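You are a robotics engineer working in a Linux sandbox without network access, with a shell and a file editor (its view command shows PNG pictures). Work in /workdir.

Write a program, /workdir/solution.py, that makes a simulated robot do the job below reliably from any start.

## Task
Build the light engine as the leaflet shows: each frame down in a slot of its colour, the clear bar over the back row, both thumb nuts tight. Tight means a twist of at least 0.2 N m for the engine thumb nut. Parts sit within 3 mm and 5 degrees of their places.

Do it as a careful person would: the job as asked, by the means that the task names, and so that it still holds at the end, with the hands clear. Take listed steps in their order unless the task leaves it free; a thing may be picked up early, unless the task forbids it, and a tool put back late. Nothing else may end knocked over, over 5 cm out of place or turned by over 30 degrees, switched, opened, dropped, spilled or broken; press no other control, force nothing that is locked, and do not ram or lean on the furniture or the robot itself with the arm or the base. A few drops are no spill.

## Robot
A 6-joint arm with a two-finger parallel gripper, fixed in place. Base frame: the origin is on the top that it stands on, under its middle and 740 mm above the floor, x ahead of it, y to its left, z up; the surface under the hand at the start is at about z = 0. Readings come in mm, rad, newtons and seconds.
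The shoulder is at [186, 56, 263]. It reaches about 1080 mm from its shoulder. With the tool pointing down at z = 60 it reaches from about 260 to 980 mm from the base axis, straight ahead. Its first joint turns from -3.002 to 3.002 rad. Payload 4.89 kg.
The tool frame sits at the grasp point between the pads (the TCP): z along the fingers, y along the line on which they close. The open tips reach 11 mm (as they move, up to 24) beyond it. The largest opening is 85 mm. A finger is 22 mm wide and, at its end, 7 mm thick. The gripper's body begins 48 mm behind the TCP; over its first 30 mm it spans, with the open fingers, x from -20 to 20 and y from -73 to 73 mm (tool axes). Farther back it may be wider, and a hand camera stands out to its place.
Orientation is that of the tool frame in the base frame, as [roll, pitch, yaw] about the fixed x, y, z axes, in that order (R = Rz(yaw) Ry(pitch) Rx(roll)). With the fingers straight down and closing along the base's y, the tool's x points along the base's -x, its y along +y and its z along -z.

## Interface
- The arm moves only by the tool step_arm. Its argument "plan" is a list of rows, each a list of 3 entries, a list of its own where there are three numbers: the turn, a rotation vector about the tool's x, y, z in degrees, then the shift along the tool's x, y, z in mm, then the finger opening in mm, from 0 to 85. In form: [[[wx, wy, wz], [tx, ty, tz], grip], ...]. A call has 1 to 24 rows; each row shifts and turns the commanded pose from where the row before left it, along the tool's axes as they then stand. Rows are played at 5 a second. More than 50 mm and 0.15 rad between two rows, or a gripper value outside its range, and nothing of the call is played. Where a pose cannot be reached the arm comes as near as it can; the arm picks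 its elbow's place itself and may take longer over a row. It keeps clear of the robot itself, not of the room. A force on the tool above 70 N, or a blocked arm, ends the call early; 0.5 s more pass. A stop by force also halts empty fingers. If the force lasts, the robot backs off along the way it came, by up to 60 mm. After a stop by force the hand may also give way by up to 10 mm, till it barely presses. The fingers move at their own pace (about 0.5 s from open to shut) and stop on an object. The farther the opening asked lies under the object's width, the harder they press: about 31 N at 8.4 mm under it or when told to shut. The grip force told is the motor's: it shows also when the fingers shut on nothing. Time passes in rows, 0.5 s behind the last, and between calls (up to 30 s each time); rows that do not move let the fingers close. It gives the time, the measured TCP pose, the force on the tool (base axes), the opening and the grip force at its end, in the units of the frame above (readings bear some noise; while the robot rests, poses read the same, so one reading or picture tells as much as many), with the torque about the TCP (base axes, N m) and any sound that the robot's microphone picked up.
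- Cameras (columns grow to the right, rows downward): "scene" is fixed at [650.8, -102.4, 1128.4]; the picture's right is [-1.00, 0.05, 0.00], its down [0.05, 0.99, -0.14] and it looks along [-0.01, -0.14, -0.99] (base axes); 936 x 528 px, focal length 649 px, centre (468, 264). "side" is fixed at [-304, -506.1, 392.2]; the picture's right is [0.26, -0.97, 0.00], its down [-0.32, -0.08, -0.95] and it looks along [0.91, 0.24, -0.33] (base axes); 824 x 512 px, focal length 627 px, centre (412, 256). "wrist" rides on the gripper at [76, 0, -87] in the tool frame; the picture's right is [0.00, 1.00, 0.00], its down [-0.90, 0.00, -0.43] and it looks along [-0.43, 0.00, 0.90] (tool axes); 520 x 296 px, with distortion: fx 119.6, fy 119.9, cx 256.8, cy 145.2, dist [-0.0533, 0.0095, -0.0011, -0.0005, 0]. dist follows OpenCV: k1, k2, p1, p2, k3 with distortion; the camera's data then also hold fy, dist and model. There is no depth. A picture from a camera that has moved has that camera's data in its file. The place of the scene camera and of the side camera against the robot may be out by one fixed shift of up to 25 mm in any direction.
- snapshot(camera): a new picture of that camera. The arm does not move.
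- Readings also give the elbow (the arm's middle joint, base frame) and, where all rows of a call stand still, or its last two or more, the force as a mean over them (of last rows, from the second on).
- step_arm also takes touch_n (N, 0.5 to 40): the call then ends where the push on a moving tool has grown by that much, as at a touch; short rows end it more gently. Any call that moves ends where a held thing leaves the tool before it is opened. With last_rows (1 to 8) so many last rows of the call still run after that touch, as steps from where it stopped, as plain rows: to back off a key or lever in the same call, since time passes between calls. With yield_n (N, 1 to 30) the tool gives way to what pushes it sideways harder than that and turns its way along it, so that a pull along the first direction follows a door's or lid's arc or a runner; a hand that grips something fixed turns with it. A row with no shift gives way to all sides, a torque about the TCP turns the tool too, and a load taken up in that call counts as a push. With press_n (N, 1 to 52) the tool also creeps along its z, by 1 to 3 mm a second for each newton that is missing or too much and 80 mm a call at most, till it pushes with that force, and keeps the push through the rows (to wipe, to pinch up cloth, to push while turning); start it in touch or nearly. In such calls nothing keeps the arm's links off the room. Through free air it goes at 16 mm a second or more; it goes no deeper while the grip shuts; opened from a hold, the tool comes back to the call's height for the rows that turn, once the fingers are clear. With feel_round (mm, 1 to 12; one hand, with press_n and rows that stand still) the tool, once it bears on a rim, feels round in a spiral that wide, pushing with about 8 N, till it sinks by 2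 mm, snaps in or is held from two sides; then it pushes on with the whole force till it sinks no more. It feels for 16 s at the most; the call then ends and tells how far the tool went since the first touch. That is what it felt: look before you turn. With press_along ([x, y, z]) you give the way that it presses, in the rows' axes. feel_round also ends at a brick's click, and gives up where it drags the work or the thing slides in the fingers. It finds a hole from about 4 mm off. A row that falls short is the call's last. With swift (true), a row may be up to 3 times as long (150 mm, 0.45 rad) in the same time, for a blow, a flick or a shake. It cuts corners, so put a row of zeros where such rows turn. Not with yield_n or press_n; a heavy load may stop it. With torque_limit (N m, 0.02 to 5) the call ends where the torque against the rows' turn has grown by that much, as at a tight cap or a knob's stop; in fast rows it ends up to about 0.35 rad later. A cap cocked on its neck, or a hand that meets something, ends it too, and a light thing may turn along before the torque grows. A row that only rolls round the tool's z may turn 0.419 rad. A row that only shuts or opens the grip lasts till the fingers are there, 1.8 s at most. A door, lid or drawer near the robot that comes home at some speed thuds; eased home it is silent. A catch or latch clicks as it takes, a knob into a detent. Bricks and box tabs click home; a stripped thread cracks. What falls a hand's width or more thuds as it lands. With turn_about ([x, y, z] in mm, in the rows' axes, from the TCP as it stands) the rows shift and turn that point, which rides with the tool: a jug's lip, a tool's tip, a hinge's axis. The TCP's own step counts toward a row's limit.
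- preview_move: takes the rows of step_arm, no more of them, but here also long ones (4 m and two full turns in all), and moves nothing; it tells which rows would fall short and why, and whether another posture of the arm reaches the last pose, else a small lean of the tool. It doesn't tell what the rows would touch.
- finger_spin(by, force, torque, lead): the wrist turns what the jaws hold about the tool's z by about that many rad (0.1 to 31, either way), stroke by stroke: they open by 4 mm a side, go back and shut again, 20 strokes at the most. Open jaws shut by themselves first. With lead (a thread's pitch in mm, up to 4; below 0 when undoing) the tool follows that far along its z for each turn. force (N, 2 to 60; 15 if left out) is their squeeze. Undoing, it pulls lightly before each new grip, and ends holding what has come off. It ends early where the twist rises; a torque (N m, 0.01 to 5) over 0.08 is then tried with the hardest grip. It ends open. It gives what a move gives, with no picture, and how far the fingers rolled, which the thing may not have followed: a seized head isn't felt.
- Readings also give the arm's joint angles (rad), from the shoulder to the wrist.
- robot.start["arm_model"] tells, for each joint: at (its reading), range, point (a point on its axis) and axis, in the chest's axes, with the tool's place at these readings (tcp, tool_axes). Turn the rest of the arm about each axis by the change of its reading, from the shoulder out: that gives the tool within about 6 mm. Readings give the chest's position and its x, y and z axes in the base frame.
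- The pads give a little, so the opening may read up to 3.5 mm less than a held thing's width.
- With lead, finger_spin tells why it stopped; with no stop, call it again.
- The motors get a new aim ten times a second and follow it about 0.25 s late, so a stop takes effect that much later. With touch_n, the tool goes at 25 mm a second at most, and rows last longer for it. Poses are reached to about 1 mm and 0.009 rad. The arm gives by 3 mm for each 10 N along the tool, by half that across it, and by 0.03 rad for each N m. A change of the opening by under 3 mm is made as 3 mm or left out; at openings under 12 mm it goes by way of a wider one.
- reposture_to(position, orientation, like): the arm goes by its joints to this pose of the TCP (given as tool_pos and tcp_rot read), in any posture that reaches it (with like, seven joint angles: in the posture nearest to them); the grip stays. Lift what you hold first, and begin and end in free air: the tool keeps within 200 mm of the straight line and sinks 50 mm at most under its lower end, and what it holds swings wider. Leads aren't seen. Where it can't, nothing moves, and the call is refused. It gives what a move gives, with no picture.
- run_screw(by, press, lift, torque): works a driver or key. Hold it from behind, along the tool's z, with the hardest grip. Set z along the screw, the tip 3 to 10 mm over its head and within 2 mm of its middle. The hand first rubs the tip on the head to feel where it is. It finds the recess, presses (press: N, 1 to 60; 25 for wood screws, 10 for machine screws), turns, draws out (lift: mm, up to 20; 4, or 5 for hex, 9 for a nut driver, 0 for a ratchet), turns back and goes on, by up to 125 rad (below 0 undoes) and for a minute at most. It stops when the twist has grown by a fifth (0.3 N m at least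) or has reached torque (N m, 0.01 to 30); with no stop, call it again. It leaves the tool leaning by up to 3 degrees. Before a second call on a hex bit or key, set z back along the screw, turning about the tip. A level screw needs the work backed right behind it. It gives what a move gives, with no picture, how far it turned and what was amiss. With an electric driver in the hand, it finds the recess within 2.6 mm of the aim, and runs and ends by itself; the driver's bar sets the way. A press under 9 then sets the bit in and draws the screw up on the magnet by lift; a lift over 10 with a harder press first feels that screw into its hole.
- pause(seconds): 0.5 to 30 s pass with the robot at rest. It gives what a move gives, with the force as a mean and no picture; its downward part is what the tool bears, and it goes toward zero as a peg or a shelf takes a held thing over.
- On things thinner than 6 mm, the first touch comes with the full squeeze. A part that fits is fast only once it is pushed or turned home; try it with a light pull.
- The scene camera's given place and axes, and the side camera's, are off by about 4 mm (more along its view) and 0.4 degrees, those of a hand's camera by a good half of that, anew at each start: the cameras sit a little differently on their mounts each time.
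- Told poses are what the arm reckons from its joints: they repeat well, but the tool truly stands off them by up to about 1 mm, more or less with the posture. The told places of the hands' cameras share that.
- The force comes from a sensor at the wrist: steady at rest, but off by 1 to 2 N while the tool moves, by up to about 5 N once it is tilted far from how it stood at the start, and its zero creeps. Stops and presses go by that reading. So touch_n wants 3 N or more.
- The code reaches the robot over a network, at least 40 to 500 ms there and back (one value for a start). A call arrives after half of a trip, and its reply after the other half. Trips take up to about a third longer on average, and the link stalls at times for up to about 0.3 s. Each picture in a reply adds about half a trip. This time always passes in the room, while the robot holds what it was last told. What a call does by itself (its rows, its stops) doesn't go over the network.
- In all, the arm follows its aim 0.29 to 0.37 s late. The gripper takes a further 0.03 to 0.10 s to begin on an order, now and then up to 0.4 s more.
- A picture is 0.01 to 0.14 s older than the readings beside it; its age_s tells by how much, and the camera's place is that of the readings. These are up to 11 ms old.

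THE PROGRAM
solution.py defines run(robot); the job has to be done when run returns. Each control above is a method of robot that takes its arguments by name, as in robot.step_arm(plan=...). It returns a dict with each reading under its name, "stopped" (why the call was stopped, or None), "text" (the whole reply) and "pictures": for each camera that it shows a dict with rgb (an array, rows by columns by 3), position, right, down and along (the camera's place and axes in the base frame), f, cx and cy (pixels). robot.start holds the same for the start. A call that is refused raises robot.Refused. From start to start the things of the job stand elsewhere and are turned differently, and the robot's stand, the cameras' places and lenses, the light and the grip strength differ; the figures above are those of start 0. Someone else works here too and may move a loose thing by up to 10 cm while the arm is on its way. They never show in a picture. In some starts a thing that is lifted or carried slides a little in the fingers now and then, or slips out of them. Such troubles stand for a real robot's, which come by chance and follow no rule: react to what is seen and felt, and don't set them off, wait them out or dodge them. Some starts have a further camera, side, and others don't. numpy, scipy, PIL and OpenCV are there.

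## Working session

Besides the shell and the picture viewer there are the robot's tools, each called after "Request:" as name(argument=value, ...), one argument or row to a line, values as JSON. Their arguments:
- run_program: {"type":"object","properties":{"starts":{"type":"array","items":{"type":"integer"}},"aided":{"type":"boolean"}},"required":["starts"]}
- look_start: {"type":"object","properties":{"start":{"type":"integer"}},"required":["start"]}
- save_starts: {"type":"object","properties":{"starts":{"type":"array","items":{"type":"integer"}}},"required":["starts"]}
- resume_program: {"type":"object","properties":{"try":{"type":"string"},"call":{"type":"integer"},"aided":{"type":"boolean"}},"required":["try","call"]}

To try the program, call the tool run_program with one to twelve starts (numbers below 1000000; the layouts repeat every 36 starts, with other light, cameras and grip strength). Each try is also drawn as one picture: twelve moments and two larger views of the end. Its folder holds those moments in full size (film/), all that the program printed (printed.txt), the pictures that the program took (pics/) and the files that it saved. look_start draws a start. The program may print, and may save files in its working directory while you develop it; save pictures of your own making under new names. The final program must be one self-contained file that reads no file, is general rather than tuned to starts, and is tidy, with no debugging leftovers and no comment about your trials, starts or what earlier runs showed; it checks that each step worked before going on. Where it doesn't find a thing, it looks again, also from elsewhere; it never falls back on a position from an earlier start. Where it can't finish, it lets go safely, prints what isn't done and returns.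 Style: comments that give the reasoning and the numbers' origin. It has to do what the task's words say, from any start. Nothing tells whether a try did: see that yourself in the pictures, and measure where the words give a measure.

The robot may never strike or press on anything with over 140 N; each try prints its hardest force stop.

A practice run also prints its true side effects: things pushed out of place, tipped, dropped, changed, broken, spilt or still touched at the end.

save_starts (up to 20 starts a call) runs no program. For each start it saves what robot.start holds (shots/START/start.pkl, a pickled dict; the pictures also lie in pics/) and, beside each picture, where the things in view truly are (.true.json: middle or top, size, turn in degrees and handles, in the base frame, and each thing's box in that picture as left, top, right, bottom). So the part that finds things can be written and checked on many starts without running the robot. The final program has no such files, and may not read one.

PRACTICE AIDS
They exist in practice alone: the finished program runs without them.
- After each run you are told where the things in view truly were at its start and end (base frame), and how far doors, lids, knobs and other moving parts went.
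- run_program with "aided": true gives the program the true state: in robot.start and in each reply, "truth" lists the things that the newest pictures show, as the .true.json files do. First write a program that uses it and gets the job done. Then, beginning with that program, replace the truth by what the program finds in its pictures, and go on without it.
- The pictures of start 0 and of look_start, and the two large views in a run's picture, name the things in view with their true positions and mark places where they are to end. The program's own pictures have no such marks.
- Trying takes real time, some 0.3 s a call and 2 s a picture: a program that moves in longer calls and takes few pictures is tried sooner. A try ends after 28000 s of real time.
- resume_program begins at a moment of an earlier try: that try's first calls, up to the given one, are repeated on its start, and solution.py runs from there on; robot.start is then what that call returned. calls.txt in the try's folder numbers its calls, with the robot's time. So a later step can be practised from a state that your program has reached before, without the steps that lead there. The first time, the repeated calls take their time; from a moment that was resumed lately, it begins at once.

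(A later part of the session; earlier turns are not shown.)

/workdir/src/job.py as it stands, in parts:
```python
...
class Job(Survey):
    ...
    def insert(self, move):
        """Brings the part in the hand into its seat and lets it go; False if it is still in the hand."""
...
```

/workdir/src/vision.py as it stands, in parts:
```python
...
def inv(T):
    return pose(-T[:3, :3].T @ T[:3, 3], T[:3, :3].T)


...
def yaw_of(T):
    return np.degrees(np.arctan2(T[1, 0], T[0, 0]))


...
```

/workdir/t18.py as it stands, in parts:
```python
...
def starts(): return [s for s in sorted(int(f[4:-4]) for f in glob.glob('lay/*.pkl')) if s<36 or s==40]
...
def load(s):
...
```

Request:
run_program(
  starts=[1,2,5,6,9,11,16,17,19,20],
)

```text
start 1: the program ran to its end; ended at 3356 s after 1420 calls; force stops 0; side effects: none; picture: runs/026_start1/film.png
truly, at the start (base frame, mm): relay lens middle [331.0, -393.0, 26.0], turned -2.0 degrees; red picture panel middle [332.0, -357.0, 31.0], turned -2.0 degrees; fold mirror middle [334.0, -321.0, 26.0], turned -2.0 degrees; purple dichroic mirror middle [335.0, -285.0, 26.0], turned -2.0 degrees; fold mirror middle [337.0, -249.0, 26.0], turned -2.0 degrees; relay lens middle [339.0, -213.0, 26.0], turned -2.0 degrees; green picture panel middle [340.0, -177.0, 31.0], turned -2.0 degrees; lens array middle [851.0, -322.0, 26.0], turned -17.0 degrees; fold mirror middle [861.0, -288.0, 26.0], turned -17.0 degrees; blue picture panel middle [872.0, -253.0, 31.0], turned -17.0 degrees; polarising plate middle [883.0, -219.0, 26.0], turned -17.0 degrees; yellow dichroic mirror middle [894.0, -185.0, 26.0], turned -17.0 degrees; lens array middle [904.0, -150.0, 26.0], turned -17.0 degrees;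 condenser lens middle [915.0, -116.0, 26.0], turned -17.0 degrees; combining prism middle [132.0, -241.0, 17.0], turned 76.0 degrees; flanged zoom lens middle [1029.0, -71.0, 24.0], turned -134.0 degrees
truly, at the end (base frame, mm): relay lens middle [509.0, -93.0, 32.0], turned 90.0 degrees; red picture panel middle [513.0, -169.0, 37.0], turned 90.0 degrees; fold mirror middle [623.0, -169.0, 32.0], turned 45.0 degrees; purple dichroic mirror middle [548.0, -93.0, 32.0], turned 45.0 degrees; fold mirror middle [471.0, -170.0, 32.0], turned 135.0 degrees; relay lens middle [471.0, -131.0, 32.0], turned 0.0 degrees; green picture panel middle [547.0, -136.0, 37.0], turned 0.0 degrees; lens array middle [737.0, -93.0, 32.0], turned -90.0 degrees; fold mirror middle [471.0, -94.0, 32.0], turned 45.0 degrees; blue picture panel middle [581.0, -169.0, 37.0], turned -90.0 degrees; polarising plate middle [685.0, -93.0, 32.0], turned -90.0 degrees; yellow dichroic mirror middle [623.0, -93.0, 32.0], turned 45.0 degrees; lens array middle [711.0, -93.0, 32.0], turned -90.0 degrees; condenser lens middle [659.0, -94.0, 32.0], turned 90.0 degrees; combining prism middle [548.0, -170.0, 29.0], turned 180.0 degrees; flanged zoom lens middle [1029.0, -71.0, 24.0], turned -134.0 degrees
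FAILED 16 the lens part does not go into its place
FAILED 17 the bar part does not go into its place
[]

start 2: the program ran to its end; ended at 4799 s after 2382 calls; force stops 0; side effects: none; picture: runs/026_start2/film.png
truly, at the start (base frame, mm): relay lens middle [859.0, -237.0, 26.0], turned -167.0 degrees; red picture panel middle [866.0, -272.0, 31.0], turned -167.0 degrees; fold mirror middle [874.0, -307.0, 26.0], turned -167.0 degrees; purple dichroic mirror middle [882.0, -342.0, 26.0], turned -167.0 degrees; fold mirror middle [890.0, -378.0, 26.0], turned -167.0 degrees; relay lens middle [898.0, -413.0, 26.0], turned -167.0 degrees; green picture panel middle [906.0, -448.0, 31.0], turned -167.0 degrees; lens array middle [360.0, -250.0, 26.0], turned -178.0 degrees; fold mirror middle [362.0, -286.0, 26.0], turned -178.0 degrees; blue picture panel middle [363.0, -322.0, 31.0], turned -178.0 degrees; polarising plate middle [364.0, -358.0, 26.0], turned -178.0 degrees; yellow dichroic mirror middle [366.0, -394.0, 26.0], turned -178.0 degrees; lens array middle [367.0, -430.0, 26.0], turned -178.0 degrees; condenser lens middle [369.0, -466.0, 26.0], turned -178.0 degrees; combining prism middle [847.0, -119.0, 17.0], turned 79.0 degrees; flanged zoom lens middle [285.0, -202.0, 24.0], turned 166.0 degrees
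truly, at the end (base frame, mm): relay lens middle [690.0, -456.0, 32.0], turned 90.0 degrees; red picture panel middle [686.0, -380.0, 37.0], turned 90.0 degrees; fold mirror middle [663.0, -197.0, 20.0], turned 180.0 degrees; purple dichroic mirror middle [652.0, -456.0, 32.0], turned -135.0 degrees; fold mirror middle [728.0, -456.0, 32.0], turned -135.0 degrees; relay lens middle [728.0, -418.0, 32.0], turned -180.0 degrees; green picture panel middle [652.0, -414.0, 37.0], turned -179.0 degrees; lens array middle [488.0, -456.0, 32.0], turned -90.0 degrees; fold mirror middle [576.0, -380.0, 32.0], turned -135.0 degrees; blue picture panel middle [618.0, -380.0, 37.0], turned -90.0 degrees; polarising plate middle [514.0, -456.0, 32.0], turned 90.0 degrees; yellow dichroic mirror middle [576.0, -456.0, 32.0], turned -135.0 degrees; lens array middle [462.0, -456.0, 32.0], turned 89.0 degrees; condenser lens middle [540.0, -456.0, 32.0], turned -90.0 degrees; combining prism middle [652.0, -380.0, 29.0], turned 90.0 degrees; flanged zoom lens middle [212.0, -499.0, 31.0], turned -45.0 degrees
FAILED 5 the brown part does not go into its place
FAILED 15 the fan part does not go into its place
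FAILED 16 the lens part does not go into its place
['brown', 'purple', 'orange', 'teal', 'pink', 'white', 'white']

start 5: the program ran to its end; ended at 4518 s after 1934 calls; force stops 0; side effects: none; picture: runs/026_start5/film.png
truly, at the start (base frame, mm): relay lens middle [268.0, -262.0, 26.0], turned -27.0 degrees; red picture panel middle [284.0, -230.0, 31.0], turned -27.0 degrees; fold mirror middle [301.0, -197.0, 26.0], turned -27.0 degrees; purple dichroic mirror middle [317.0, -165.0, 26.0], turned -27.0 degrees; fold mirror middle [333.0, -133.0, 26.0], turned -27.0 degrees; relay lens middle [349.0, -101.0, 26.0], turned -27.0 degrees; green picture panel middle [365.0, -69.0, 31.0], turned -27.0 degrees; lens array middle [848.0, -253.0, 26.0], turned -6.0 degrees; fold mirror middle [852.0, -217.0, 26.0], turned -6.0 degrees; blue picture panel middle [856.0, -181.0, 31.0], turned -6.0 degrees; polarising plate middle [860.0, -146.0, 26.0], turned -6.0 degrees; yellow dichroic mirror middle [864.0, -110.0, 26.0], turned -6.0 degrees; lens array middle [868.0, -74.0, 26.0], turned -6.0 degrees; condenser lens middle [872.0, -38.0, 26.0], turned -6.0 degrees; combining prism middle [570.0, -456.0, 17.0], turned -164.0 degrees; flanged zoom lens middle [976.0, -200.0, 24.0], turned -56.0 degrees
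truly, at the end (base frame, mm): relay lens middle [510.0, -94.0, 32.0], turned 90.0 degrees; red picture panel middle [514.0, -170.0, 37.0], turned 90.0 degrees; fold mirror middle [624.0, -170.0, 32.0], turned -135.0 degrees; purple dichroic mirror middle [548.0, -94.0, 32.0], turned -135.0 degrees; fold mirror middle [471.0, -170.0, 32.0], turned -45.0 degrees; relay lens middle [472.0, -132.0, 32.0], turned -1.0 degrees; green picture panel middle [548.0, -136.0, 37.0], turned 1.0 degrees; lens array middle [712.0, -94.0, 32.0], turned 90.0 degrees; fold mirror middle [472.0, -94.0, 32.0], turned 45.0 degrees; blue picture panel middle [582.0, -170.0, 37.0], turned -90.0 degrees; polarising plate middle [686.0, -94.0, 32.0], turned -90.0 degrees; yellow dichroic mirror middle [624.0, -94.0, 32.0], turned -135.0 degrees; lens array middle [738.0, -94.0, 32.0], turned -90.0 degrees; condenser lens middle [660.0, -94.0, 32.0], turned -90.0 degrees; combining prism middle [548.0, -171.0, 29.0], turned 180.0 degrees; flanged zoom lens middle [548.0, -234.0, 36.0], turned 0.0 degrees
FAILED 17 the bar part does not go into its place
FAILED 19 the nut part does not go into its place
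[]

start 6: the program ran to its end; ended at 3262 s after 1376 calls; force stops 0; side effects: none; picture: runs/026_start6/film.png
truly, at the start (base frame, mm): relay lens middle [291.0, -457.0, 26.0], turned -1.0 degrees; red picture panel middle [291.0, -421.0, 31.0], turned -1.0 degrees; fold mirror middle [292.0, -385.0, 26.0], turned -1.0 degrees; purple dichroic mirror middle [292.0, -349.0, 26.0], turned -1.0 degrees; fold mirror middle [293.0, -313.0, 26.0], turned -1.0 degrees; relay lens middle [294.0, -277.0, 26.0], turned -1.0 degrees; green picture panel middle [294.0, -241.0, 31.0], turned -1.0 degrees; lens array middle [808.0, -444.0, 26.0], turned -11.0 degrees; fold mirror middle [815.0, -408.0, 26.0], turned -11.0 degrees; blue picture panel middle [822.0, -373.0, 31.0], turned -11.0 degrees; polarising plate middle [829.0, -338.0, 26.0], turned -11.0 degrees; yellow dichroic mirror middle [836.0, -302.0, 26.0], turned -11.0 degrees; lens array middle [843.0, -267.0, 26.0], turned -11.0 degrees; condenser lens middle [850.0, -232.0, 26.0], turned -11.0 degrees; combining prism middle [204.0, -456.0, 17.0], turned -178.0 degrees; flanged zoom lens middle [954.0, -408.0, 24.0], turned 169.0 degrees
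truly, at the end (base frame, mm): 
['brown', 'purple', 'orange', 'teal', 'pink', 'white', 'white']

start 9: the program ran to its end; ended at 4994 s after 2230 calls; force stops 0; side effects: none; picture: runs/026_start9/film.png
truly, at the start (base frame, mm): relay lens middle [271.0, -356.0, 26.0], turned 4.0 degrees; red picture panel middle [268.0, -320.0, 31.0], turned 4.0 degrees; fold mirror middle [266.0, -284.0, 26.0], turned 4.0 degrees; purple dichroic mirror middle [263.0, -248.0, 26.0], turned 4.0 degrees; fold mirror middle [260.0, -212.0, 26.0], turned 4.0 degrees; relay lens middle [258.0, -176.0, 26.0], turned 4.0 degrees; green picture panel middle [255.0, -140.0, 31.0], turned 4.0 degrees; lens array middle [818.0, -362.0, 26.0], turned 6.0 degrees; fold mirror middle [814.0, -327.0, 26.0], turned 6.0 degrees; blue picture panel middle [811.0, -291.0, 31.0], turned 6.0 degrees; polarising plate middle [807.0, -255.0, 26.0], turned 6.0 degrees; yellow dichroic mirror middle [804.0, -219.0, 26.0], turned 6.0 degrees; lens array middle [800.0, -183.0, 26.0], turned 6.0 degrees; condenser lens middle [797.0, -147.0, 26.0], turned 6.0 degrees; combining prism middle [431.0, -574.0, 17.0], turned 77.0 degrees; flanged zoom lens middle [909.0, -113.0, 24.0], turned -140.0 degrees
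truly, at the end (base frame, mm): relay lens middle [422.0, -232.0, 32.0], turned 0.0 degrees; red picture panel middle [463.0, -270.0, 37.0], turned 89.0 degrees; fold mirror middle [421.0, -270.0, 32.0], turned -45.0 degrees; purple dichroic mirror middle [497.0, -194.0, 32.0], turned -135.0 degrees; fold mirror middle [573.0, -270.0, 32.0], turned 45.0 degrees; relay lens middle [460.0, -194.0, 32.0], turned 90.0 degrees; green picture panel middle [497.0, -236.0, 37.0], turned 1.0 degrees; lens array middle [687.0, -194.0, 32.0], turned -90.0 degrees; fold mirror middle [421.0, -194.0, 32.0], turned 45.0 degrees; blue picture panel middle [531.0, -270.0, 37.0], turned -90.0 degrees; polarising plate middle [636.0, -194.0, 32.0], turned 90.0 degrees; yellow dichroic mirror middle [573.0, -194.0, 32.0], turned 45.0 degrees; lens array middle [661.0, -194.0, 32.0], turned -89.0 degrees; condenser lens middle [609.0, -194.0, 32.0], turned -90.0 degrees; combining prism middle [498.0, -270.0, 29.0], turned 90.0 degrees; flanged zoom lens middle [221.0, -565.0, 24.0], turned 0.0 degrees
FAILED 16 the lens part does not go into its place
FAILED 19 the nut part does not go into its place
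['brown', 'purple', 'orange', 'teal', 'pink', 'white', 'white']

start 11: the program did not end by itself; ended at 1848 s after 937 calls; force stops 0; side effects: none; picture: runs/026_start11/film.png
truly, at the start (base frame, mm): relay lens middle [891.0, -233.0, 26.0], turned 171.0 degrees; red picture panel middle [885.0, -269.0, 31.0], turned 171.0 degrees; fold mirror middle [880.0, -305.0, 26.0], turned 171.0 degrees; purple dichroic mirror middle [875.0, -340.0, 26.0], turned 171.0 degrees; fold mirror middle [869.0, -376.0, 26.0], turned 171.0 degrees; relay lens middle [864.0, -411.0, 26.0], turned 171.0 degrees; green picture panel middle [859.0, -447.0, 31.0], turned 171.0 degrees; lens array middle [359.0, -250.0, 26.0], turned -178.0 degrees; fold mirror middle [360.0, -286.0, 26.0], turned -178.0 degrees; blue picture panel middle [362.0, -322.0, 31.0], turned -178.0 degrees; polarising plate middle [363.0, -358.0, 26.0], turned -178.0 degrees; yellow dichroic mirror middle [365.0, -394.0, 26.0], turned -178.0 degrees; lens array middle [366.0, -430.0, 26.0], turned -178.0 degrees; condenser lens middle [368.0, -466.0, 26.0], turned -178.0 degrees; combining prism middle [1000.0, -209.0, 17.0], turned -148.0 degrees; flanged zoom lens middle [318.0, -155.0, 24.0], turned 13.0 degrees
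truly, at the end (base frame, mm): relay lens middle [728.0, -418.0, 32.0], turned 180.0 degrees; red picture panel middle [686.0, -380.0, 37.0], turned 90.0 degrees; fold mirror middle [728.0, -380.0, 32.0], turned 135.0 degrees; purple dichroic mirror middle [652.0, -456.0, 32.0], turned -135.0 degrees; fold mirror middle [632.0, -76.0, 3.0], turned -44.0 degrees; relay lens middle [690.0, -456.0, 32.0], turned 90.0 degrees; green picture panel middle [652.0, -414.0, 37.0], turned -180.0 degrees; lens array middle [462.0, -456.0, 32.0], turned -90.0 degrees; fold mirror middle [728.0, -456.0, 32.0], turned -135.0 degrees; blue picture panel middle [618.0, -380.0, 37.0], turned -90.0 degrees; polarising plate middle [514.0, -456.0, 32.0], turned -90.0 degrees; yellow dichroic mirror middle [576.0, -456.0, 32.0], turned -135.0 degrees; lens array middle [488.0, -456.0, 32.0], turned -90.0 degrees; condenser lens middle [540.0, -456.0, 32.0], turned -90.0 degrees; combining prism middle [652.0, -380.0, 29.0], turned 180.0 degrees; flanged zoom lens middle [318.0, -155.0, 24.0], turned 13.0 degrees
FAILED 6 the brown part does not go into its place

start 16: the program ran to its end; ended at 4102 s after 2162 calls; force stops 0; side effects: none; picture: runs/026_start16/film.png
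truly, at the start (base frame, mm): relay lens middle [263.0, -376.0, 26.0], turned -1.0 degrees; red picture panel middle [264.0, -340.0, 31.0], turned -1.0 degrees; fold mirror middle [265.0, -304.0, 26.0], turned -1.0 degrees; purple dichroic mirror middle [266.0, -268.0, 26.0], turned -1.0 degrees; fold mirror middle [266.0, -232.0, 26.0], turned -1.0 degrees; relay lens middle [267.0, -196.0, 26.0], turned -1.0 degrees; green picture panel middle [268.0, -160.0, 31.0], turned -1.0 degrees; lens array middle [727.0, -368.0, 26.0], turned -5.0 degrees; fold mirror middle [730.0, -332.0, 26.0], turned -5.0 degrees; blue picture panel middle [733.0, -296.0, 31.0], turned -5.0 degrees; polarising plate middle [736.0, -260.0, 26.0], turned -5.0 degrees; yellow dichroic mirror middle [739.0, -224.0, 26.0], turned -5.0 degrees; lens array middle [742.0, -189.0, 26.0], turned -5.0 degrees; condenser lens middle [745.0, -153.0, 26.0], turned -5.0 degrees; combining prism middle [61.0, -253.0, 17.0], turned 8.0 degrees; flanged zoom lens middle [839.0, -200.0, 24.0], turned -98.0 degrees
truly, at the end (base frame, mm): relay lens middle [372.0, -232.0, 32.0], turned 0.0 degrees; red picture panel middle [414.0, -270.0, 37.0], turned 90.0 degrees; fold mirror middle [372.0, -270.0, 32.0], turned -45.0 degrees; purple dichroic mirror middle [448.0, -194.0, 32.0], turned 45.0 degrees; fold mirror middle [524.0, -270.0, 32.0], turned 45.0 degrees; relay lens middle [410.0, -194.0, 32.0], turned 89.0 degrees; green picture panel middle [448.0, -236.0, 37.0], turned -1.0 degrees; lens array middle [612.0, -194.0, 32.0], turned 90.0 degrees; fold mirror middle [372.0, -194.0, 32.0], turned 45.0 degrees; blue picture panel middle [482.0, -270.0, 37.0], turned -90.0 degrees; polarising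 plate middle [586.0, -194.0, 32.0], turned -90.0 degrees; yellow dichroic mirror middle [524.0, -194.0, 32.0], turned -135.0 degrees; lens array middle [638.0, -194.0, 32.0], turned -90.0 degrees; condenser lens middle [560.0, -194.0, 32.0], turned -90.0 degrees; combining prism middle [448.0, -270.0, 29.0], turned 90.0 degrees; flanged zoom lens middle [448.0, -334.0, 36.0], turned 0.0 degrees
FAILED 15 the fan part does not go into its place
['brown', 'yellow', 'purple', 'orange', 'teal', 'pink', 'white', 'white']

start 17: the program ran to its end; ended at 2228 s after 1158 calls; force stops 0; side effects: none; picture: runs/026_start17/film.png
truly, at the start (base frame, mm): relay lens middle [325.0, -477.0, 26.0], turned 8.0 degrees; red picture panel middle [320.0, -442.0, 31.0], turned 8.0 degrees; fold mirror middle [315.0, -406.0, 26.0], turned 8.0 degrees; purple dichroic mirror middle [310.0, -370.0, 26.0], turned 8.0 degrees; fold mirror middle [304.0, -335.0, 26.0], turned 8.0 degrees; relay lens middle [299.0, -299.0, 26.0], turned 8.0 degrees; green picture panel middle [294.0, -264.0, 31.0], turned 8.0 degrees; lens array middle [806.0, -426.0, 26.0], turned -3.0 degrees; fold mirror middle [808.0, -390.0, 26.0], turned -3.0 degrees; blue picture panel middle [810.0, -354.0, 31.0], turned -3.0 degrees; polarising plate middle [811.0, -318.0, 26.0], turned -3.0 degrees; yellow dichroic mirror middle [813.0, -282.0, 26.0], turned -3.0 degrees; lens array middle [815.0, -246.0, 26.0], turned -3.0 degrees; condenser lens middle [817.0, -210.0, 26.0], turned -3.0 degrees; combining prism middle [175.0, -470.0, 17.0], turned -95.0 degrees; flanged zoom lens middle [904.0, -95.0, 24.0], turned -20.0 degrees
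truly, at the end (base frame, mm): relay lens middle [422.0, -232.0, 32.0], turned 0.0 degrees; red picture panel middle [463.0, -270.0, 37.0], turned -89.0 degrees; fold mirror middle [421.0, -270.0, 32.0], turned -45.0 degrees; purple dichroic mirror middle [497.0, -194.0, 32.0], turned 45.0 degrees; fold mirror middle [574.0, -270.0, 32.0], turned 45.0 degrees; relay lens middle [459.0, -194.0, 32.0], turned 90.0 degrees; green picture panel middle [498.0, -236.0, 37.0], turned 0.0 degrees; lens array middle [661.0, -194.0, 32.0], turned 91.0 degrees; fold mirror middle [421.0, -194.0, 32.0], turned 45.0 degrees; blue picture panel middle [531.0, -270.0, 37.0], turned -90.0 degrees; polarising plate middle [636.0, -194.0, 32.0], turned -91.0 degrees; yellow dichroic mirror middle [573.0, -194.0, 32.0], turned 45.0 degrees; lens array middle [688.0, -194.0, 32.0], turned -90.0 degrees; condenser lens middle [610.0, -194.0, 32.0], turned 90.0 degrees; combining prism middle [497.0, -270.0, 29.0], turned -90.0 degrees; flanged zoom lens middle [498.0, -334.0, 36.0], turned 0.0 degrees
['brown', 'purple', 'orange', 'teal', 'pink', 'white', 'white']

start 19: the program ran to its end; ended at 3544 s after 1736 calls; force stops 0; side effects: none; picture: runs/026_start19/film.png
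truly, at the start (base frame, mm): relay lens middle [278.0, -408.0, 26.0], turned -10.0 degrees; red picture panel middle [285.0, -372.0, 31.0], turned -10.0 degrees; fold mirror middle [291.0, -337.0, 26.0], turned -10.0 degrees; purple dichroic mirror middle [297.0, -301.0, 26.0], turned -10.0 degrees; fold mirror middle [304.0, -266.0, 26.0], turned -10.0 degrees; relay lens middle [310.0, -231.0, 26.0], turned -10.0 degrees; green picture panel middle [316.0, -195.0, 31.0], turned -10.0 degrees; lens array middle [808.0, -446.0, 26.0], turned -8.0 degrees; fold mirror middle [812.0, -410.0, 26.0], turned -8.0 degrees; blue picture panel middle [817.0, -375.0, 31.0], turned -8.0 degrees; polarising plate middle [822.0, -339.0, 26.0], turned -8.0 degrees; yellow dichroic mirror middle [827.0, -303.0, 26.0], turned -8.0 degrees; lens array middle [832.0, -268.0, 26.0], turned -8.0 degrees; condenser lens middle [837.0, -232.0, 26.0], turned -8.0 degrees; combining prism middle [546.0, -411.0, 17.0], turned 127.0 degrees; flanged zoom lens middle [651.0, -497.0, 24.0], turned 120.0 degrees
truly, at the end (base frame, mm): relay lens middle [460.0, -194.0, 32.0], turned -90.0 degrees; red picture panel middle [464.0, -270.0, 37.0], turned 90.0 degrees; fold mirror middle [574.0, -270.0, 32.0], turned 45.0 degrees; purple dichroic mirror middle [498.0, -194.0, 32.0], turned 45.0 degrees; fold mirror middle [422.0, -270.0, 32.0], turned -45.0 degrees; relay lens middle [421.0, -225.0, 32.0], turned -36.0 degrees; green picture panel middle [498.0, -236.0, 37.0], turned 0.0 degrees; lens array middle [662.0, -194.0, 32.0], turned 90.0 degrees; fold mirror middle [630.0, -319.0, 11.0], turned 163.0 degrees; blue picture panel middle [532.0, -270.0, 37.0], turned 90.0 degrees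; polarising plate middle [636.0, -194.0, 32.0], turned -91.0 degrees; yellow dichroic mirror middle [574.0, -194.0, 32.0], turned 45.0 degrees; lens array middle [688.0, -194.0, 32.0], turned -90.0 degrees; condenser lens middle [610.0, -194.0, 32.0], turned -90.0 degrees; combining prism middle [498.0, -270.0, 29.0], turned 0.0 degrees; flanged zoom lens middle [498.0, -334.0, 36.0], turned 0.0 degrees
FAILED 4 the brown part is not to be found
FAILED 9 the orange part does not go into its place
['yellow', 'purple', 'orange', 'teal', 'pink', 'white', 'white']

start 20: the program ran to its end; ended at 5076 s after 2562 calls; force stops 0; side effects: none; picture: runs/026_start20/film.png
truly, at the start (base frame, mm): relay lens middle [894.0, -258.0, 26.0], turned 164.0 degrees; red picture panel middle [884.0, -293.0, 31.0], turned 164.0 degrees; fold mirror middle [874.0, -327.0, 26.0], turned 164.0 degrees; purple dichroic mirror middle [864.0, -362.0, 26.0], turned 164.0 degrees; fold mirror middle [854.0, -396.0, 26.0], turned 164.0 degrees; relay lens middle [844.0, -431.0, 26.0], turned 164.0 degrees; green picture panel middle [834.0, -466.0, 31.0], turned 164.0 degrees; lens array middle [338.0, -256.0, 26.0], turned 179.0 degrees; fold mirror middle [338.0, -292.0, 26.0], turned 179.0 degrees; blue picture panel middle [337.0, -328.0, 31.0], turned 179.0 degrees; polarising plate middle [337.0, -364.0, 26.0], turned 179.0 degrees; yellow dichroic mirror middle [336.0, -400.0, 26.0], turned 179.0 degrees; lens array middle [336.0, -436.0, 26.0], turned 179.0 degrees; condenser lens middle [335.0, -472.0, 26.0], turned 179.0 degrees; combining prism middle [739.0, -202.0, 17.0], turned 49.0 degrees; flanged zoom lens middle [214.0, -479.0, 24.0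], turned -77.0 degrees
truly, at the end (base frame, mm): relay lens middle [728.0, -418.0, 32.0], turned 180.0 degrees; red picture panel middle [686.0, -380.0, 37.0], turned 90.0 degrees; fold mirror middle [728.0, -380.0, 32.0], turned 135.0 degrees; purple dichroic mirror middle [652.0, -456.0, 32.0], turned 45.0 degrees; fold mirror middle [576.0, -380.0, 32.0], turned 44.0 degrees; relay lens middle [690.0, -456.0, 32.0], turned 90.0 degrees; green picture panel middle [652.0, -414.0, 37.0], turned -179.0 degrees; lens array middle [462.0, -456.0, 32.0], turned 89.0 degrees; fold mirror middle [211.0, -615.0, 20.0], turned 180.0 degrees; blue picture panel middle [618.0, -380.0, 37.0], turned -90.0 degrees; polarising plate middle [514.0, -456.0, 32.0], turned -90.0 degrees; yellow dichroic mirror middle [576.0, -456.0, 32.0], turned -135.0 degrees; lens array middle [488.0, -456.0, 32.0], turned 90.0 degrees; condenser lens middle [540.0, -456.0, 32.0], turned -90.0 degrees; combining prism middle [652.0, -380.0, 29.0], turned 0.0 degrees; flanged zoom lens middle [570.0, -198.0, 24.0], turned -90.0 degrees
FAILED 4 the brown part does not go into its place
FAILED 16 the lens part does not go into its place
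Not done: a thumb nut is not tight
```

```bash
cd /workdir; cat t18.out | cut -c1-200; W=260 python3 t28.py 26
```

```text
1 25s red:? | gre:? | bro:? | bro:? | pur:? | ora:? | ora:? | len:t45 w6 o20/12 c1.9/3.5  | nut:? | nut:?
0 75s pri:t23 w30 o44/36 c0.8/2.2  | fan:? | len:?
2 225s fan:?
3 278s 
5 232s 
6 196s 
7 218s 
8 263s 
10 160s pri:? | nut:?
9 277s fan:t30 w40 o54/54 c1.1/1.2 
11 282s nut:t30 w25 o39/39 c1.1/1.1 
12 290s gre:t38 w6 o20/16 c1.5/2.2  | nut:t30 w25 o39/39 c1.1/1.1 
13 262s len:?
14 351s pri:t30 w30 o44/44 c1.1/1.7 
15 231s 
16 244s pri:t30 w30 o44/44 c1.1/1.7 
17 222s 
19 241s 
20 252s 
21 247s 
22 212s 
23 173s nut:?
24 197s 
25 211s 
26 209s 
27 177s 
28 127s 
18 2202s pri:NONE(r337,474 26s) | NOSTAGE | red:NONE(r430,447 33s) | NOSTAGE | gre:NONE(r287,455 23s) | NOSTAGE | bro:NONE(r340,416 31s) | NOSTAGE | bro:NONE(r399,537 21s) | NOSTAGE | pur:NONE(r369,43
29 156s nut:?
30 200s 
31 187s 
33 160s 
34 190s 
35 167s 
32 759s pri:t8 w30 o44/44 c0.2/0.8 NOROUTE | red:t15 w6 o20/16 c0.5/0.9 NOROUTE | gre:t30 w6 o20/16 c1.1/1.5  | bro:NONE(r779,333 25s) | NOSTAGE | bro:NONE(r293,384 15s) | bro:t45 w6 o20/20 c2.0/1.9 N
40 174s 
1 0 prism ok (393 -234 0 u0) w30:0>0e
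1 4 brown ok x (801 -253 18 u90) w40:30>60t (366 -504 3 u90) w36:60>30t (246 -555 40 u180) w36:30>60t (276 -506 3 u90) w36:60>30t (186 -434 40 u180) w36:30>60t (184 -385 3 u90) w36:60>30t (184 -404 -0 u0) w36:0>0e
1 5 brown ok (462 -291 3 u80) w36:42>38t (363 -525 40 u180) w36:30>60t (383 -525 3 u90) w36:60>30t (363 -525 -0 u0) w36:0>0e
1 7 yellow ok (891 -180 12 u21) w6:3>3t (362 -520 0 u0) w36:0>0e
1 11 teal ok (659 -92 12 u0)
1 13 white ok (852 -130 -0 u0) w36:0>0e
1 16 lens FAILED NONE (1029 -70 48 u180) NONE (1029 -70 0 u0) NONE (1029 -70 48 u180) NONE (1029 -70 -0 u0) NONE (1028 -70 -0 u0) NONE (1029 -70 0 u0) NONE (1029 -70 -0 u0) NONE (1029 -70 -0 u0) NONE (1029 -70 48 u180) NONE (1029 -70 48 u180) NONE (1029 -69 48 u180) NONE (1029
1 17 bar FAILED (642 -254 4 u0) (634 -256 12 u0) !insp (642 -253 4 u0) !insp (645 -254 15 u158) !insp NONE (645 -254 16 u155) NONE (645 -254 15 u155) NONE (645 -254 16 u155) NONE (645 -254 16 u155) NONE (645 -254 16 u155) NONE (645 -254 16 u155) NONE (639 -254 12 u0) (639 -25
1 19 nut ok (489 -238 4 u0) w25:0>0e
11 0 prism ok w30:15>15e !fit (651 -379 12 u0)
11 1 red ok (872 -279 19 u0) w36:0>0e
11 6 brown FAILED (760 -391 30 u90) w40:2>2t (532 38 3 u90) w36:30>60t (631 -76 40 u180) w36:30>60t (557 29 3 u90) w36:60>30t (751 -46 40 u180) w36:30>60t (631 -96 3 u90) w36:60>30t (631 -76 40 u180) w36:30>60t (766 -32 3 u90) w36:60>30t (541 15 40 u180) w36:30>60t (631 -97 3 u
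11 13 white ok (365 -429 6 u0) w36:0>0e
11 15 fan - 
16 0 prism ok (81 -255 -0 u0) w30:22>22e
16 2 green ok (279 -161 20 u53) w36:8>8t (291 -598 3 u90) w36:45>45t (290 -620 -0 u0) w36:0>0e
16 3 blue ok (611 -309 13 u95) w36:8>8t (195 -535 3 u90) w36:22>68t (50 -471 -0 u0) w36:8>8e
16 7 yellow ok (720 -223 22 u68) w6:0>0t (429 -609 18 u90) w6:38>52t (410 -651 -0 u0) w36:0>0e
16 10 orange ok (269 -217 22 u90) w36:8>8t (306 -634 3 u90) w36:45>45t (411 -650 -0 u0) w36:0>0e
16 11 teal ok (809 -276 3 u90) w36:0>0t (185 -546 3 u90) w36:30>60t (172 -531 -0 u0) w36:0>0e
16 15 fan FAILED (624 -280 18 u90) w40:0>0t (296 -641 6 u90) w40:22>68t (169 -531 40 u180) w40:0>0t (171 -532 40 u180) w40:0>0t (170 -532 40 u180) w40:0>0t (172 -531 40 u180) w40:0>0t (170 -552 20 u90) w40:0>0t (171 -532 40 u180) w40:0>0t (171 -532 0 u0) w40:0>0e !fit (612 -27
16 16 lens ok (796 -226 48 u180) w40:45>45t (160 -550 31 u90) w40:0>0t (247 -639 31 u90) w40:45>45t (411 -652 48 u180) w40:45>45t (244 -605 31 u90) w40:45>45t (411 -653 48 u180) w40:45>45t (243 -605 31 u90) w40:45>45t (411 -652 0 u0) w40:0>0e
16 17 bar ok (532 -500 0 u0) !insp w14:0>0e
16 18 nut ok (283 -226 39 u180) w25:0>0t (561 -472 20 u180) w25:52>38t (414 -610 13 u90) w25:38>52t (440 -501 -0 u0) w25:0>0e
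16 19 nut ok (429 -473 20 u180) w25:52>38t (451 -466 13 u90) w25:38>52t (561 -502 -0 u0) w25:0>0e !fit !fit !fit !fit !fit !fit !fit !fit
17 0 prism ok (360 -377 19 u90) w30:0>0t (436 -485 15 u90) w30:38>52t (284 -618 0 u0) w30:0>0e
17 1 red ok (380 -488 3 u90) w36:45>45t (194 -529 0 u0) w36:0>0e feel
17 11 teal ok (776 -243 9 u98) w36:38>60t (435 -468 -0 u0) w36:0>0e
17 12 pink ok (812 -319 7 u0) w36:0>0e
17 13 white ok (704 -260 12 u0) w36:0>0e
17 15 fan ok (818 -253 58 u180) w40:0>0t (284 -619 40 u180) w40:0>0t (164 -408 40 u180) w40:0>0t (164 -409 0 u0) w40:0>0e
17 17 bar ok (571 -525 0 u0) !insp w14:0>0e
17 18 nut ok (201 -288 -0 u0) w25:0>0e
17 19 nut ok (422 -156 13 u90) w25:15>0t (464 -601 13 u90) w25:38>52t (493 -470 -0 u0) w25:0>0e !fit !fit !fit !fit !fit !fit !fit
19 0 prism ok (580 -460 15 u90) w30:0>0t (254 -632 15 u90) w30:45>45t (225 -647 -0 u0) w30:0>0e
19 3 blue ok (591 -102 3 u90) w36:22>68t (195 -648 -0 u0) w36:0>0e
19 4 brown FAILED x x x x x x x (293 -306 28 u123) NONE x x x (465 -270 52 u180) NONE x x x x (286 -246 19 u92) NONE x x x x x x x x x x x x x
19 9 orange FAILED (411 -225 20 u40) NONE (411 -225 20 u41) NONE (411 -225 20 u40) NONE (411 -225 20 u40) NONE (411 -225 20 u40) NONE (411 -225 20 u40) NONE (411 -225 20 u40) NONE (411 -225 20 u40) NONE (411 -225 20 u40) NONE (411 -225 20 u40) NONE (411 -225 20 u40) NONE (411 -2
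19 10 orange ok (247 -484 3 u90) w36:45>45t (222 -647 -0 u0) w36:0>0e
19 11 teal ok (712 -218 12 u0) w36:0>0e
19 13 white ok (750 -253 3 u90) w36:0>0t unload (223 -628 3 u90) w36:45>45t (222 -647 -0 u0) w36:0>0e
19 14 white ok (763 -300 3 u90) w36:30>60t unload (506 -485 -0 u0) w36:0>0e
19 16 lens ok (615 -458 48 u180) w40:45>45t SLIP (601 -451 0 u0) w40:0>0e
19 18 nut ok (386 -104 20 u180) w25:30>60t (382 -500 13 u90) w25:38>52t (522 -498 -0 u0) w25:0>0e feel
2 2 green ok (892 -444 18 u0) w36:15>15e
2 5 brown FAILED w36:0>0e !fit (728 -379 52 u180) w36:0>0t (513 -196 40 u180) w36:30>60t (588 30 3 u90) w36:60>30t (633 13 40 u180) w36:30>60t (514 -215 3 u90) w36:60>30t (694 -16 40 u180) w36:30>60t (676 -180 3 u90) w36:60>30t (664 -197 40 u180) w36:30>60t (678 -180 3 u90) w3
2 9 orange ok (740 -418 26 u44) w6:1>1t (242 -614 18 u90) w6:52>38t (123 -645 -0 u0) w36:0>0e
2 12 pink ok (452 -416 25 u92) w40:4>4t (133 -403 3 u90) w36:38>52t (183 -562 -0 u0) w36:0>0e
2 14 white ok x x x x x x x (366 -430 6 u0) w36:0>0e
2 15 fan FAILED (428 -383 18 u90) w40:0>0t (218 -360 6 u90) w40:22>68t (483 -168 40 u180) w40:0>0t (483 -168 40 u180) w40:0>0t (482 -170 40 u180) w40:0>0t (483 -169 40 u180) w40:0>0t (482 -170 40 u180) w40:0>0t (483 -168 40 u180) w40:0>0t (482 -170 40 u180) w40:0>0t (483 -169
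2 16 lens FAILED (410 -261 26 u90) w6:46>45t (93 -409 48 u180) w40:45>45t (221 -397 31 u90) w40:45>45t (184 -530 48 u180) w40:45>45t (187 -548 31 u90) w40:45>45t (208 -530 46 u176) w40:18>68t (230 -512 31 u90) w40:68>22t (212 -381 46 u176) w40:18>68t SLIP (152 -389 48 u180) w4
20 4 brown FAILED (487 -393 52 u180) w36:0>0t (190 -617 40 u180) w36:30>60t (234 -602 3 u90) w36:60>30t (245 -613 40 u180) w36:30>60t unload (245 -581 3 u90) w36:45>45t (123 -588 40 u180) w36:30>60t (124 -568 3 u90) w36:60>30t (183 -612 40 u180) w36:30>60t (93 -568 3 u90) w36:6
20 5 brown ok (860 -323 22 u64) w6:4>4t (653 -176 3 u90) w36:60>30t (723 13 40 u180) w36:30>60t (521 13 3 u90) w36:60>30t (693 12 40 u180) w36:30>60t (613 -197 3 u90) w36:60>30t (664 12 40 u180) w36:30>60t SLIP (664 14 -0 u0) w36:0>0e
20 8 purple ok (865 -361 6 u0) w36:0>0e feel
20 9 orange ok (924 -186 3 u90) w36:30>60t (694 -197 -0 u0) w36:0>0e
20 13 white ok (554 -504 3 u90) w40:0>0t (552 -199 3 u90) w36:60>30t (661 12 40 u180) w36:30>60t unload (534 -198 3 u90) w36:45>45t (724 -198 -0 u0) w36:0>0e
20 14 white ok x x x x x (351 -256 23 u61) SLIP (293 -281 3 u90) w36:45>45t (453 -198 -0 u0) w36:0>0e
20 15 fan ok (389 -547 6 u90) w40:22>68t (62 -437 40 u180) w40:0>0t (112 -409 20 u90) w40:0>0t (83 -526 20 u90) w40:0>0t (62 -528 0 u0) w40:0>0e !fit (488 -380 12 u0) w40:0>0e !fit (488 -380 12 u0) w40:0>0e !fit (488 -379 52 u180) w40:0>0t (92 -406 0 u0) w40:0>0e
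20 16 lens FAILED (239 -488 0 u0) w40:0>0e SLIP (240 -500 48 u180) w40:45>45t (44 -665 31 u90) w40:45>45t (179 -467 48 u180) w40:45>45t (42 -604 31 u90) w40:45>45t SLIP (71 -564 31 u90) w52:22>68t (60 -438 -0 u0) w40:8>8e feel !fit (679 -313 36 u90) (683 -271 30 u95) !insp w40:
20 19 nut ok (654 -455 56 u0) w25:0>0e !fit
5 6 brown ok (374 -254 3 u90) w36:0>0t (321 -534 3 u90) w36:45>45t (457 -519 -0 u0) w36:0>0e
5 7 yellow ok (793 -105 6 u93) w40:3>8t (564 -535 3 u90) w36:60>30t (458 -490 -0 u0) w36:0>0e SLIP (693 -310 7 u90) w40:0>0t (423 -480 3 u90) w36:45>45t (427 -460 -0 u0) w36:0>0e
5 8 purple ok (436 -141 36 u90) w40:0>0t (618 -466 3 u90) w36:60>30t (336 -519 -0 u0) w36:0>0e
5 13 white ok (782 -170 3 u90) w36:22>68t SLIP (392 -418 3 u90) w36:45>45t (368 -550 -0 u0) w36:0>0e
5 14 white ok (778 60 3 u90) w36:0>0t (592 -505 3 u90) w36:60>30t (578 -519 -0 u0) w36:0>0e !fit (739 -94 12 u0)
5 15 fan ok (764 -191 18 u90) w40:0>0t (379 -439 6 u90) w40:22>68t (488 -520 0 u0) w40:0>0e
5 17 bar FAILED (628 -217 33 u0) (620 -208 32 u90) !insp NONE (622 -207 32 u90) NONE x (619 -206 32 u90) NONE x (618 -210 31 u90) NONE (621 -208 32 u90) NONE x (622 -210 32 u90) NONE (621 -208 32 u90) NONE x (621 -210 32 u90) NONE (622 -205 32 u90) NONE (620 -209 32 u90) NONE
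5 18 nut ok (498 -208 4 u0) (498 -208 4 u0) w25:0>0e!pick w25:0>0e
5 19 nut FAILED (721 -237 24 u180) (721 -237 24 u180) w25:0>0t!pick (721 -238 24 u180) w25:0>0t!pick (721 -238 24 u180) w25:0>0t!pick (721 -238 24 u180) !insp (721 -238 24 u180) w25:0>0t!pick (721 -238 24 u180) w25:0>0t!pick (721 -238 24 u180) !insp (721 -237 24 u180) w25:0>0
6 0 prism ok (394 -317 23 u89) w34:3>3t (149 -428 15 u90) w30:0>0t (175 -546 15 u90) w30:22>68t (164 -535 0 u0) w30:0>0e
6 3 blue ok (782 -365 18 u90) w6:45>45t (313 -596 -0 u0) w36:0>0e
6 4 brown ok (419 -224 27 u89) w40:1>1t (140 -396 3 u90) w36:60>30t (283 -594 -0 u0) w36:0>0e
6 8 purple ok (440 -250 52 u180) NONE (440 -250 52 u180) NONE (440 -250 52 u180) NONE (440 -250 52 u180) NONE (440 -250 52 u180) NONE (440 -250 52 u180) NONE (440 -251 52 u180) NONE (440 -250 52 u180) NONE (441 -250 12 u0) w6:0>0e
6 11 teal ok (662 -211 39 u115) w36:22>22t (310 -620 3 u90) w36:45>45t (192 -565 40 u180) w36:30>60t (332 -595 3 u90) w36:60>30t (434 -624 -0 u0) w36:0>0e
6 15 fan ok (790 -132 6 u90) w40:22>68t (313 -594 40 u180) w40:0>0t (343 -575 20 u90) w40:0>0t (342 -596 40 u180) w40:0>0t (343 -595 0 u0) w40:0>0e
6 16 lens ok (736 -365 50 u176) w40:3>3t (283 -655 0 u0) w40:0>0e
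9 0 prism ok (440 -545 15 u90) w30:45>45t (436 -565 0 u0) w30:0>0e
9 1 red ok (339 -329 7 u90) w36:0>0t (407 -561 3 u90) w36:45>45t (308 -593 0 u0) w36:0>0e
9 2 green ok (484 -236 25 u44) NONE (484 -234 26 u49) w6:5>5t (186 -467 18 u90) w6:45>45t (400 -565 -0 u0) w36:0>0e
9 8 purple ok (322 -241 18 u90) w40:30>60t (268 -555 3 u90) w36:60>30t (427 -563 -0 u0) w36:0>0e
9 14 white ok (766 -90 18 u90) x w6:22>68t!pick (898 -133 1 u20) (895 -121 4 u33) w36:8>8t!pick x w36:19>19t!pick x x (902 -147 20 u96) NONE (901 -148 21 u98) (895 -124 6 u34) w40:10>10t!pick x w36:25>25t!pick x x x x (817 -363 7 u0) w36:0>0e
9 16 lens FAILED (855 -216 31 u90) w40:0>0t (413 -579 31 u90) w40:45>45t (431 -595 48 u180) w40:45>45t (208 -552 31 u90) w40:30>60t SLIP (141 -457 0 u0) w40:0>0e SLIP (452 -402 31 u90) w40:68>22t (280 -594 0 u0) w40:0>0e SLIP (422 -479 48 u180) w40:45>45t (282 -618 31 u90) w40
9 17 bar ok (681 -538 0 u0) w14:0>0e
9 18 nut ok (362 -357 -0 u0) w25:0>0e
9 19 nut FAILED x (337 -146 20 u180) w25:52>38t (460 -461 13 u90) w25:45>45t (341 -503 -0 u0) w25:0>0e SLIP (640 -478 5 u54) SLIP (551 -432 4 u50) w25:6>6t (552 -467 4 u51) w25:5>5t (552 -466 4 u51) w25:2>2t (551 -466 4 u51) w25:4>4t (550 -467 4 u50) w25:3>3t (550 -466 4 u50)
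```

```bash
cd /workdir && tail -15 runs/026_start11/printed.txt | cut -c1-200; tail -5 runs/026_start11/log.txt | cut -c1-200; ls runs/026_start11 | grep -v view
```

```text
FAILED 6 the brown part does not go into its place
      #937 VIEW 148 scene
      > refresh View [ 486.3 -378.7  105.9]
      < refresh None [0.2s]
      > refresh View [ 486.3 -378.7  105.9]
      < refresh None [0.4s]
calls.txt
film
film.png
log.txt
pics
printed.txt
solution.py
start.pkl
```

```bash
cd /workdir && free -m | head -2; for d in runs/026_*; do echo -n "${d#*start}: $(grep -c DROPPED $d/log.txt)/$(grep -c '> after_slip' $d/log.txt) cpu=$(grep -E '^< (install|survey|tighten|doubtful)' $d/log.txt | grep -oE '\[[0-9.]+s\]' | tr -d '[]s' | paste -sd+ | bc) | "; done; echo; for k in choose examine search inspect stands_fitted survey aim; do echo -n "$k "; cat runs/026_*/log.txt | grep -E "< $k" | grep -oE '\[[0-9.]+s\]' | tr -d '[]s' | awk '{s+=$1;n++; if($1>m)m=$1} END{print n,s,m}'; done; cat > /tmp/a.py <<'EOF'
import sys; sys.path.insert(0,'/workdir'); sys.path.insert(0,'/workdir/src')
from t18 import *
def PP(T): return 'None' if T is None else '(%.0f %.0f %.0f y%.0f)' % (*T[:3, 3], yaw_of(T))
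for s in starts():
    L=pickle.load(open('lay/%d.pkl'%s,'rb'))
    print(s,PP(None if L['leaflet'] is None else inv(L['engine'])@L['leaflet']),end='; ')
EOF
python3 /tmp/a.py
```

```text
               total        used        free      shared  buff/cache   available
Mem:            3984         349        3665          13         188        3635
1: 8/8 cpu= | 11: 4/4 cpu= | 16: 10/10 cpu= | 17: 8/8 cpu= | 19: 9/11 cpu= | 2: 4/7 cpu= | 20: 8/13 cpu= | 5: 9/11 cpu= | 6: 7/7 cpu= | 9: 8/16 cpu= | 
choose 1085 5536.8 110.9
examine 460 7774 87.0
search 104 2843.7 263.0
inspect 518 638.2 69.2
stands_fitted 496 139.5 2.9
survey 10 185.6 20.9
aim 396 139.7 1.3
0 (-30 176 0 y-4); 1 (-147 162 0 y-2); 2 (25 167 0 y-7); 3 (35 180 -0 y-1); 5 (-115 171 -0 y3); 6 (-20 187 -0 y0); 7 (-41 138 0 y2); 8 (-36 182 0 y-2); 9 (77 180 0 y-1); 10 (20 159 -0 y1); 11 (-10 149 -0 y2); 12 (86 128 0 y-0); 13 (11 187 0 y-2); 14 (14 189 -0 y-2); 15 None; 16 (-7 196 0 y-1); 17 (71 147 -0 y2); 18 (-62 137 -0 y1); 19 (28 181 -0 y-3); 20 (-29 150 0 y2); 21 None; 22 (75 209 0 y-10); 23 (24 175 -0 y3); 24 (13 195 -0 y1); 25 (4 162 -0 y4); 26 None; 27 (49 181 -0 y2); 28 (43 156 0 y1); 29 (-2 185 0 y1); 30 (44 165 0 y-2); 31 (-28 184 0 y-2); 32 (8 180 0 y-1); 33 (-44 164 0 y6); 34 (-17 168 -0 y-1); 35 (109 165 0 y2); 40 (121 187 0 y2); bash: bc: command not found
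bash: bc: command not found
bash: bc: command not found
bash: bc: command not found
bash: bc: command not found
bash: bc: command not found
bash: bc: command not found
bash: bc: command not found
bash: bc: command not found
bash: bc: command not found
```

```bash
cd /workdir && python3 -c "
import cv2,numpy as np
a=[cv2.imread('shots/%d/pics/000_scene.png'%s) for s in (18,32)]
cv2.imwrite('v/a.png',np.vstack(a))"
```

```text
(no output)
```

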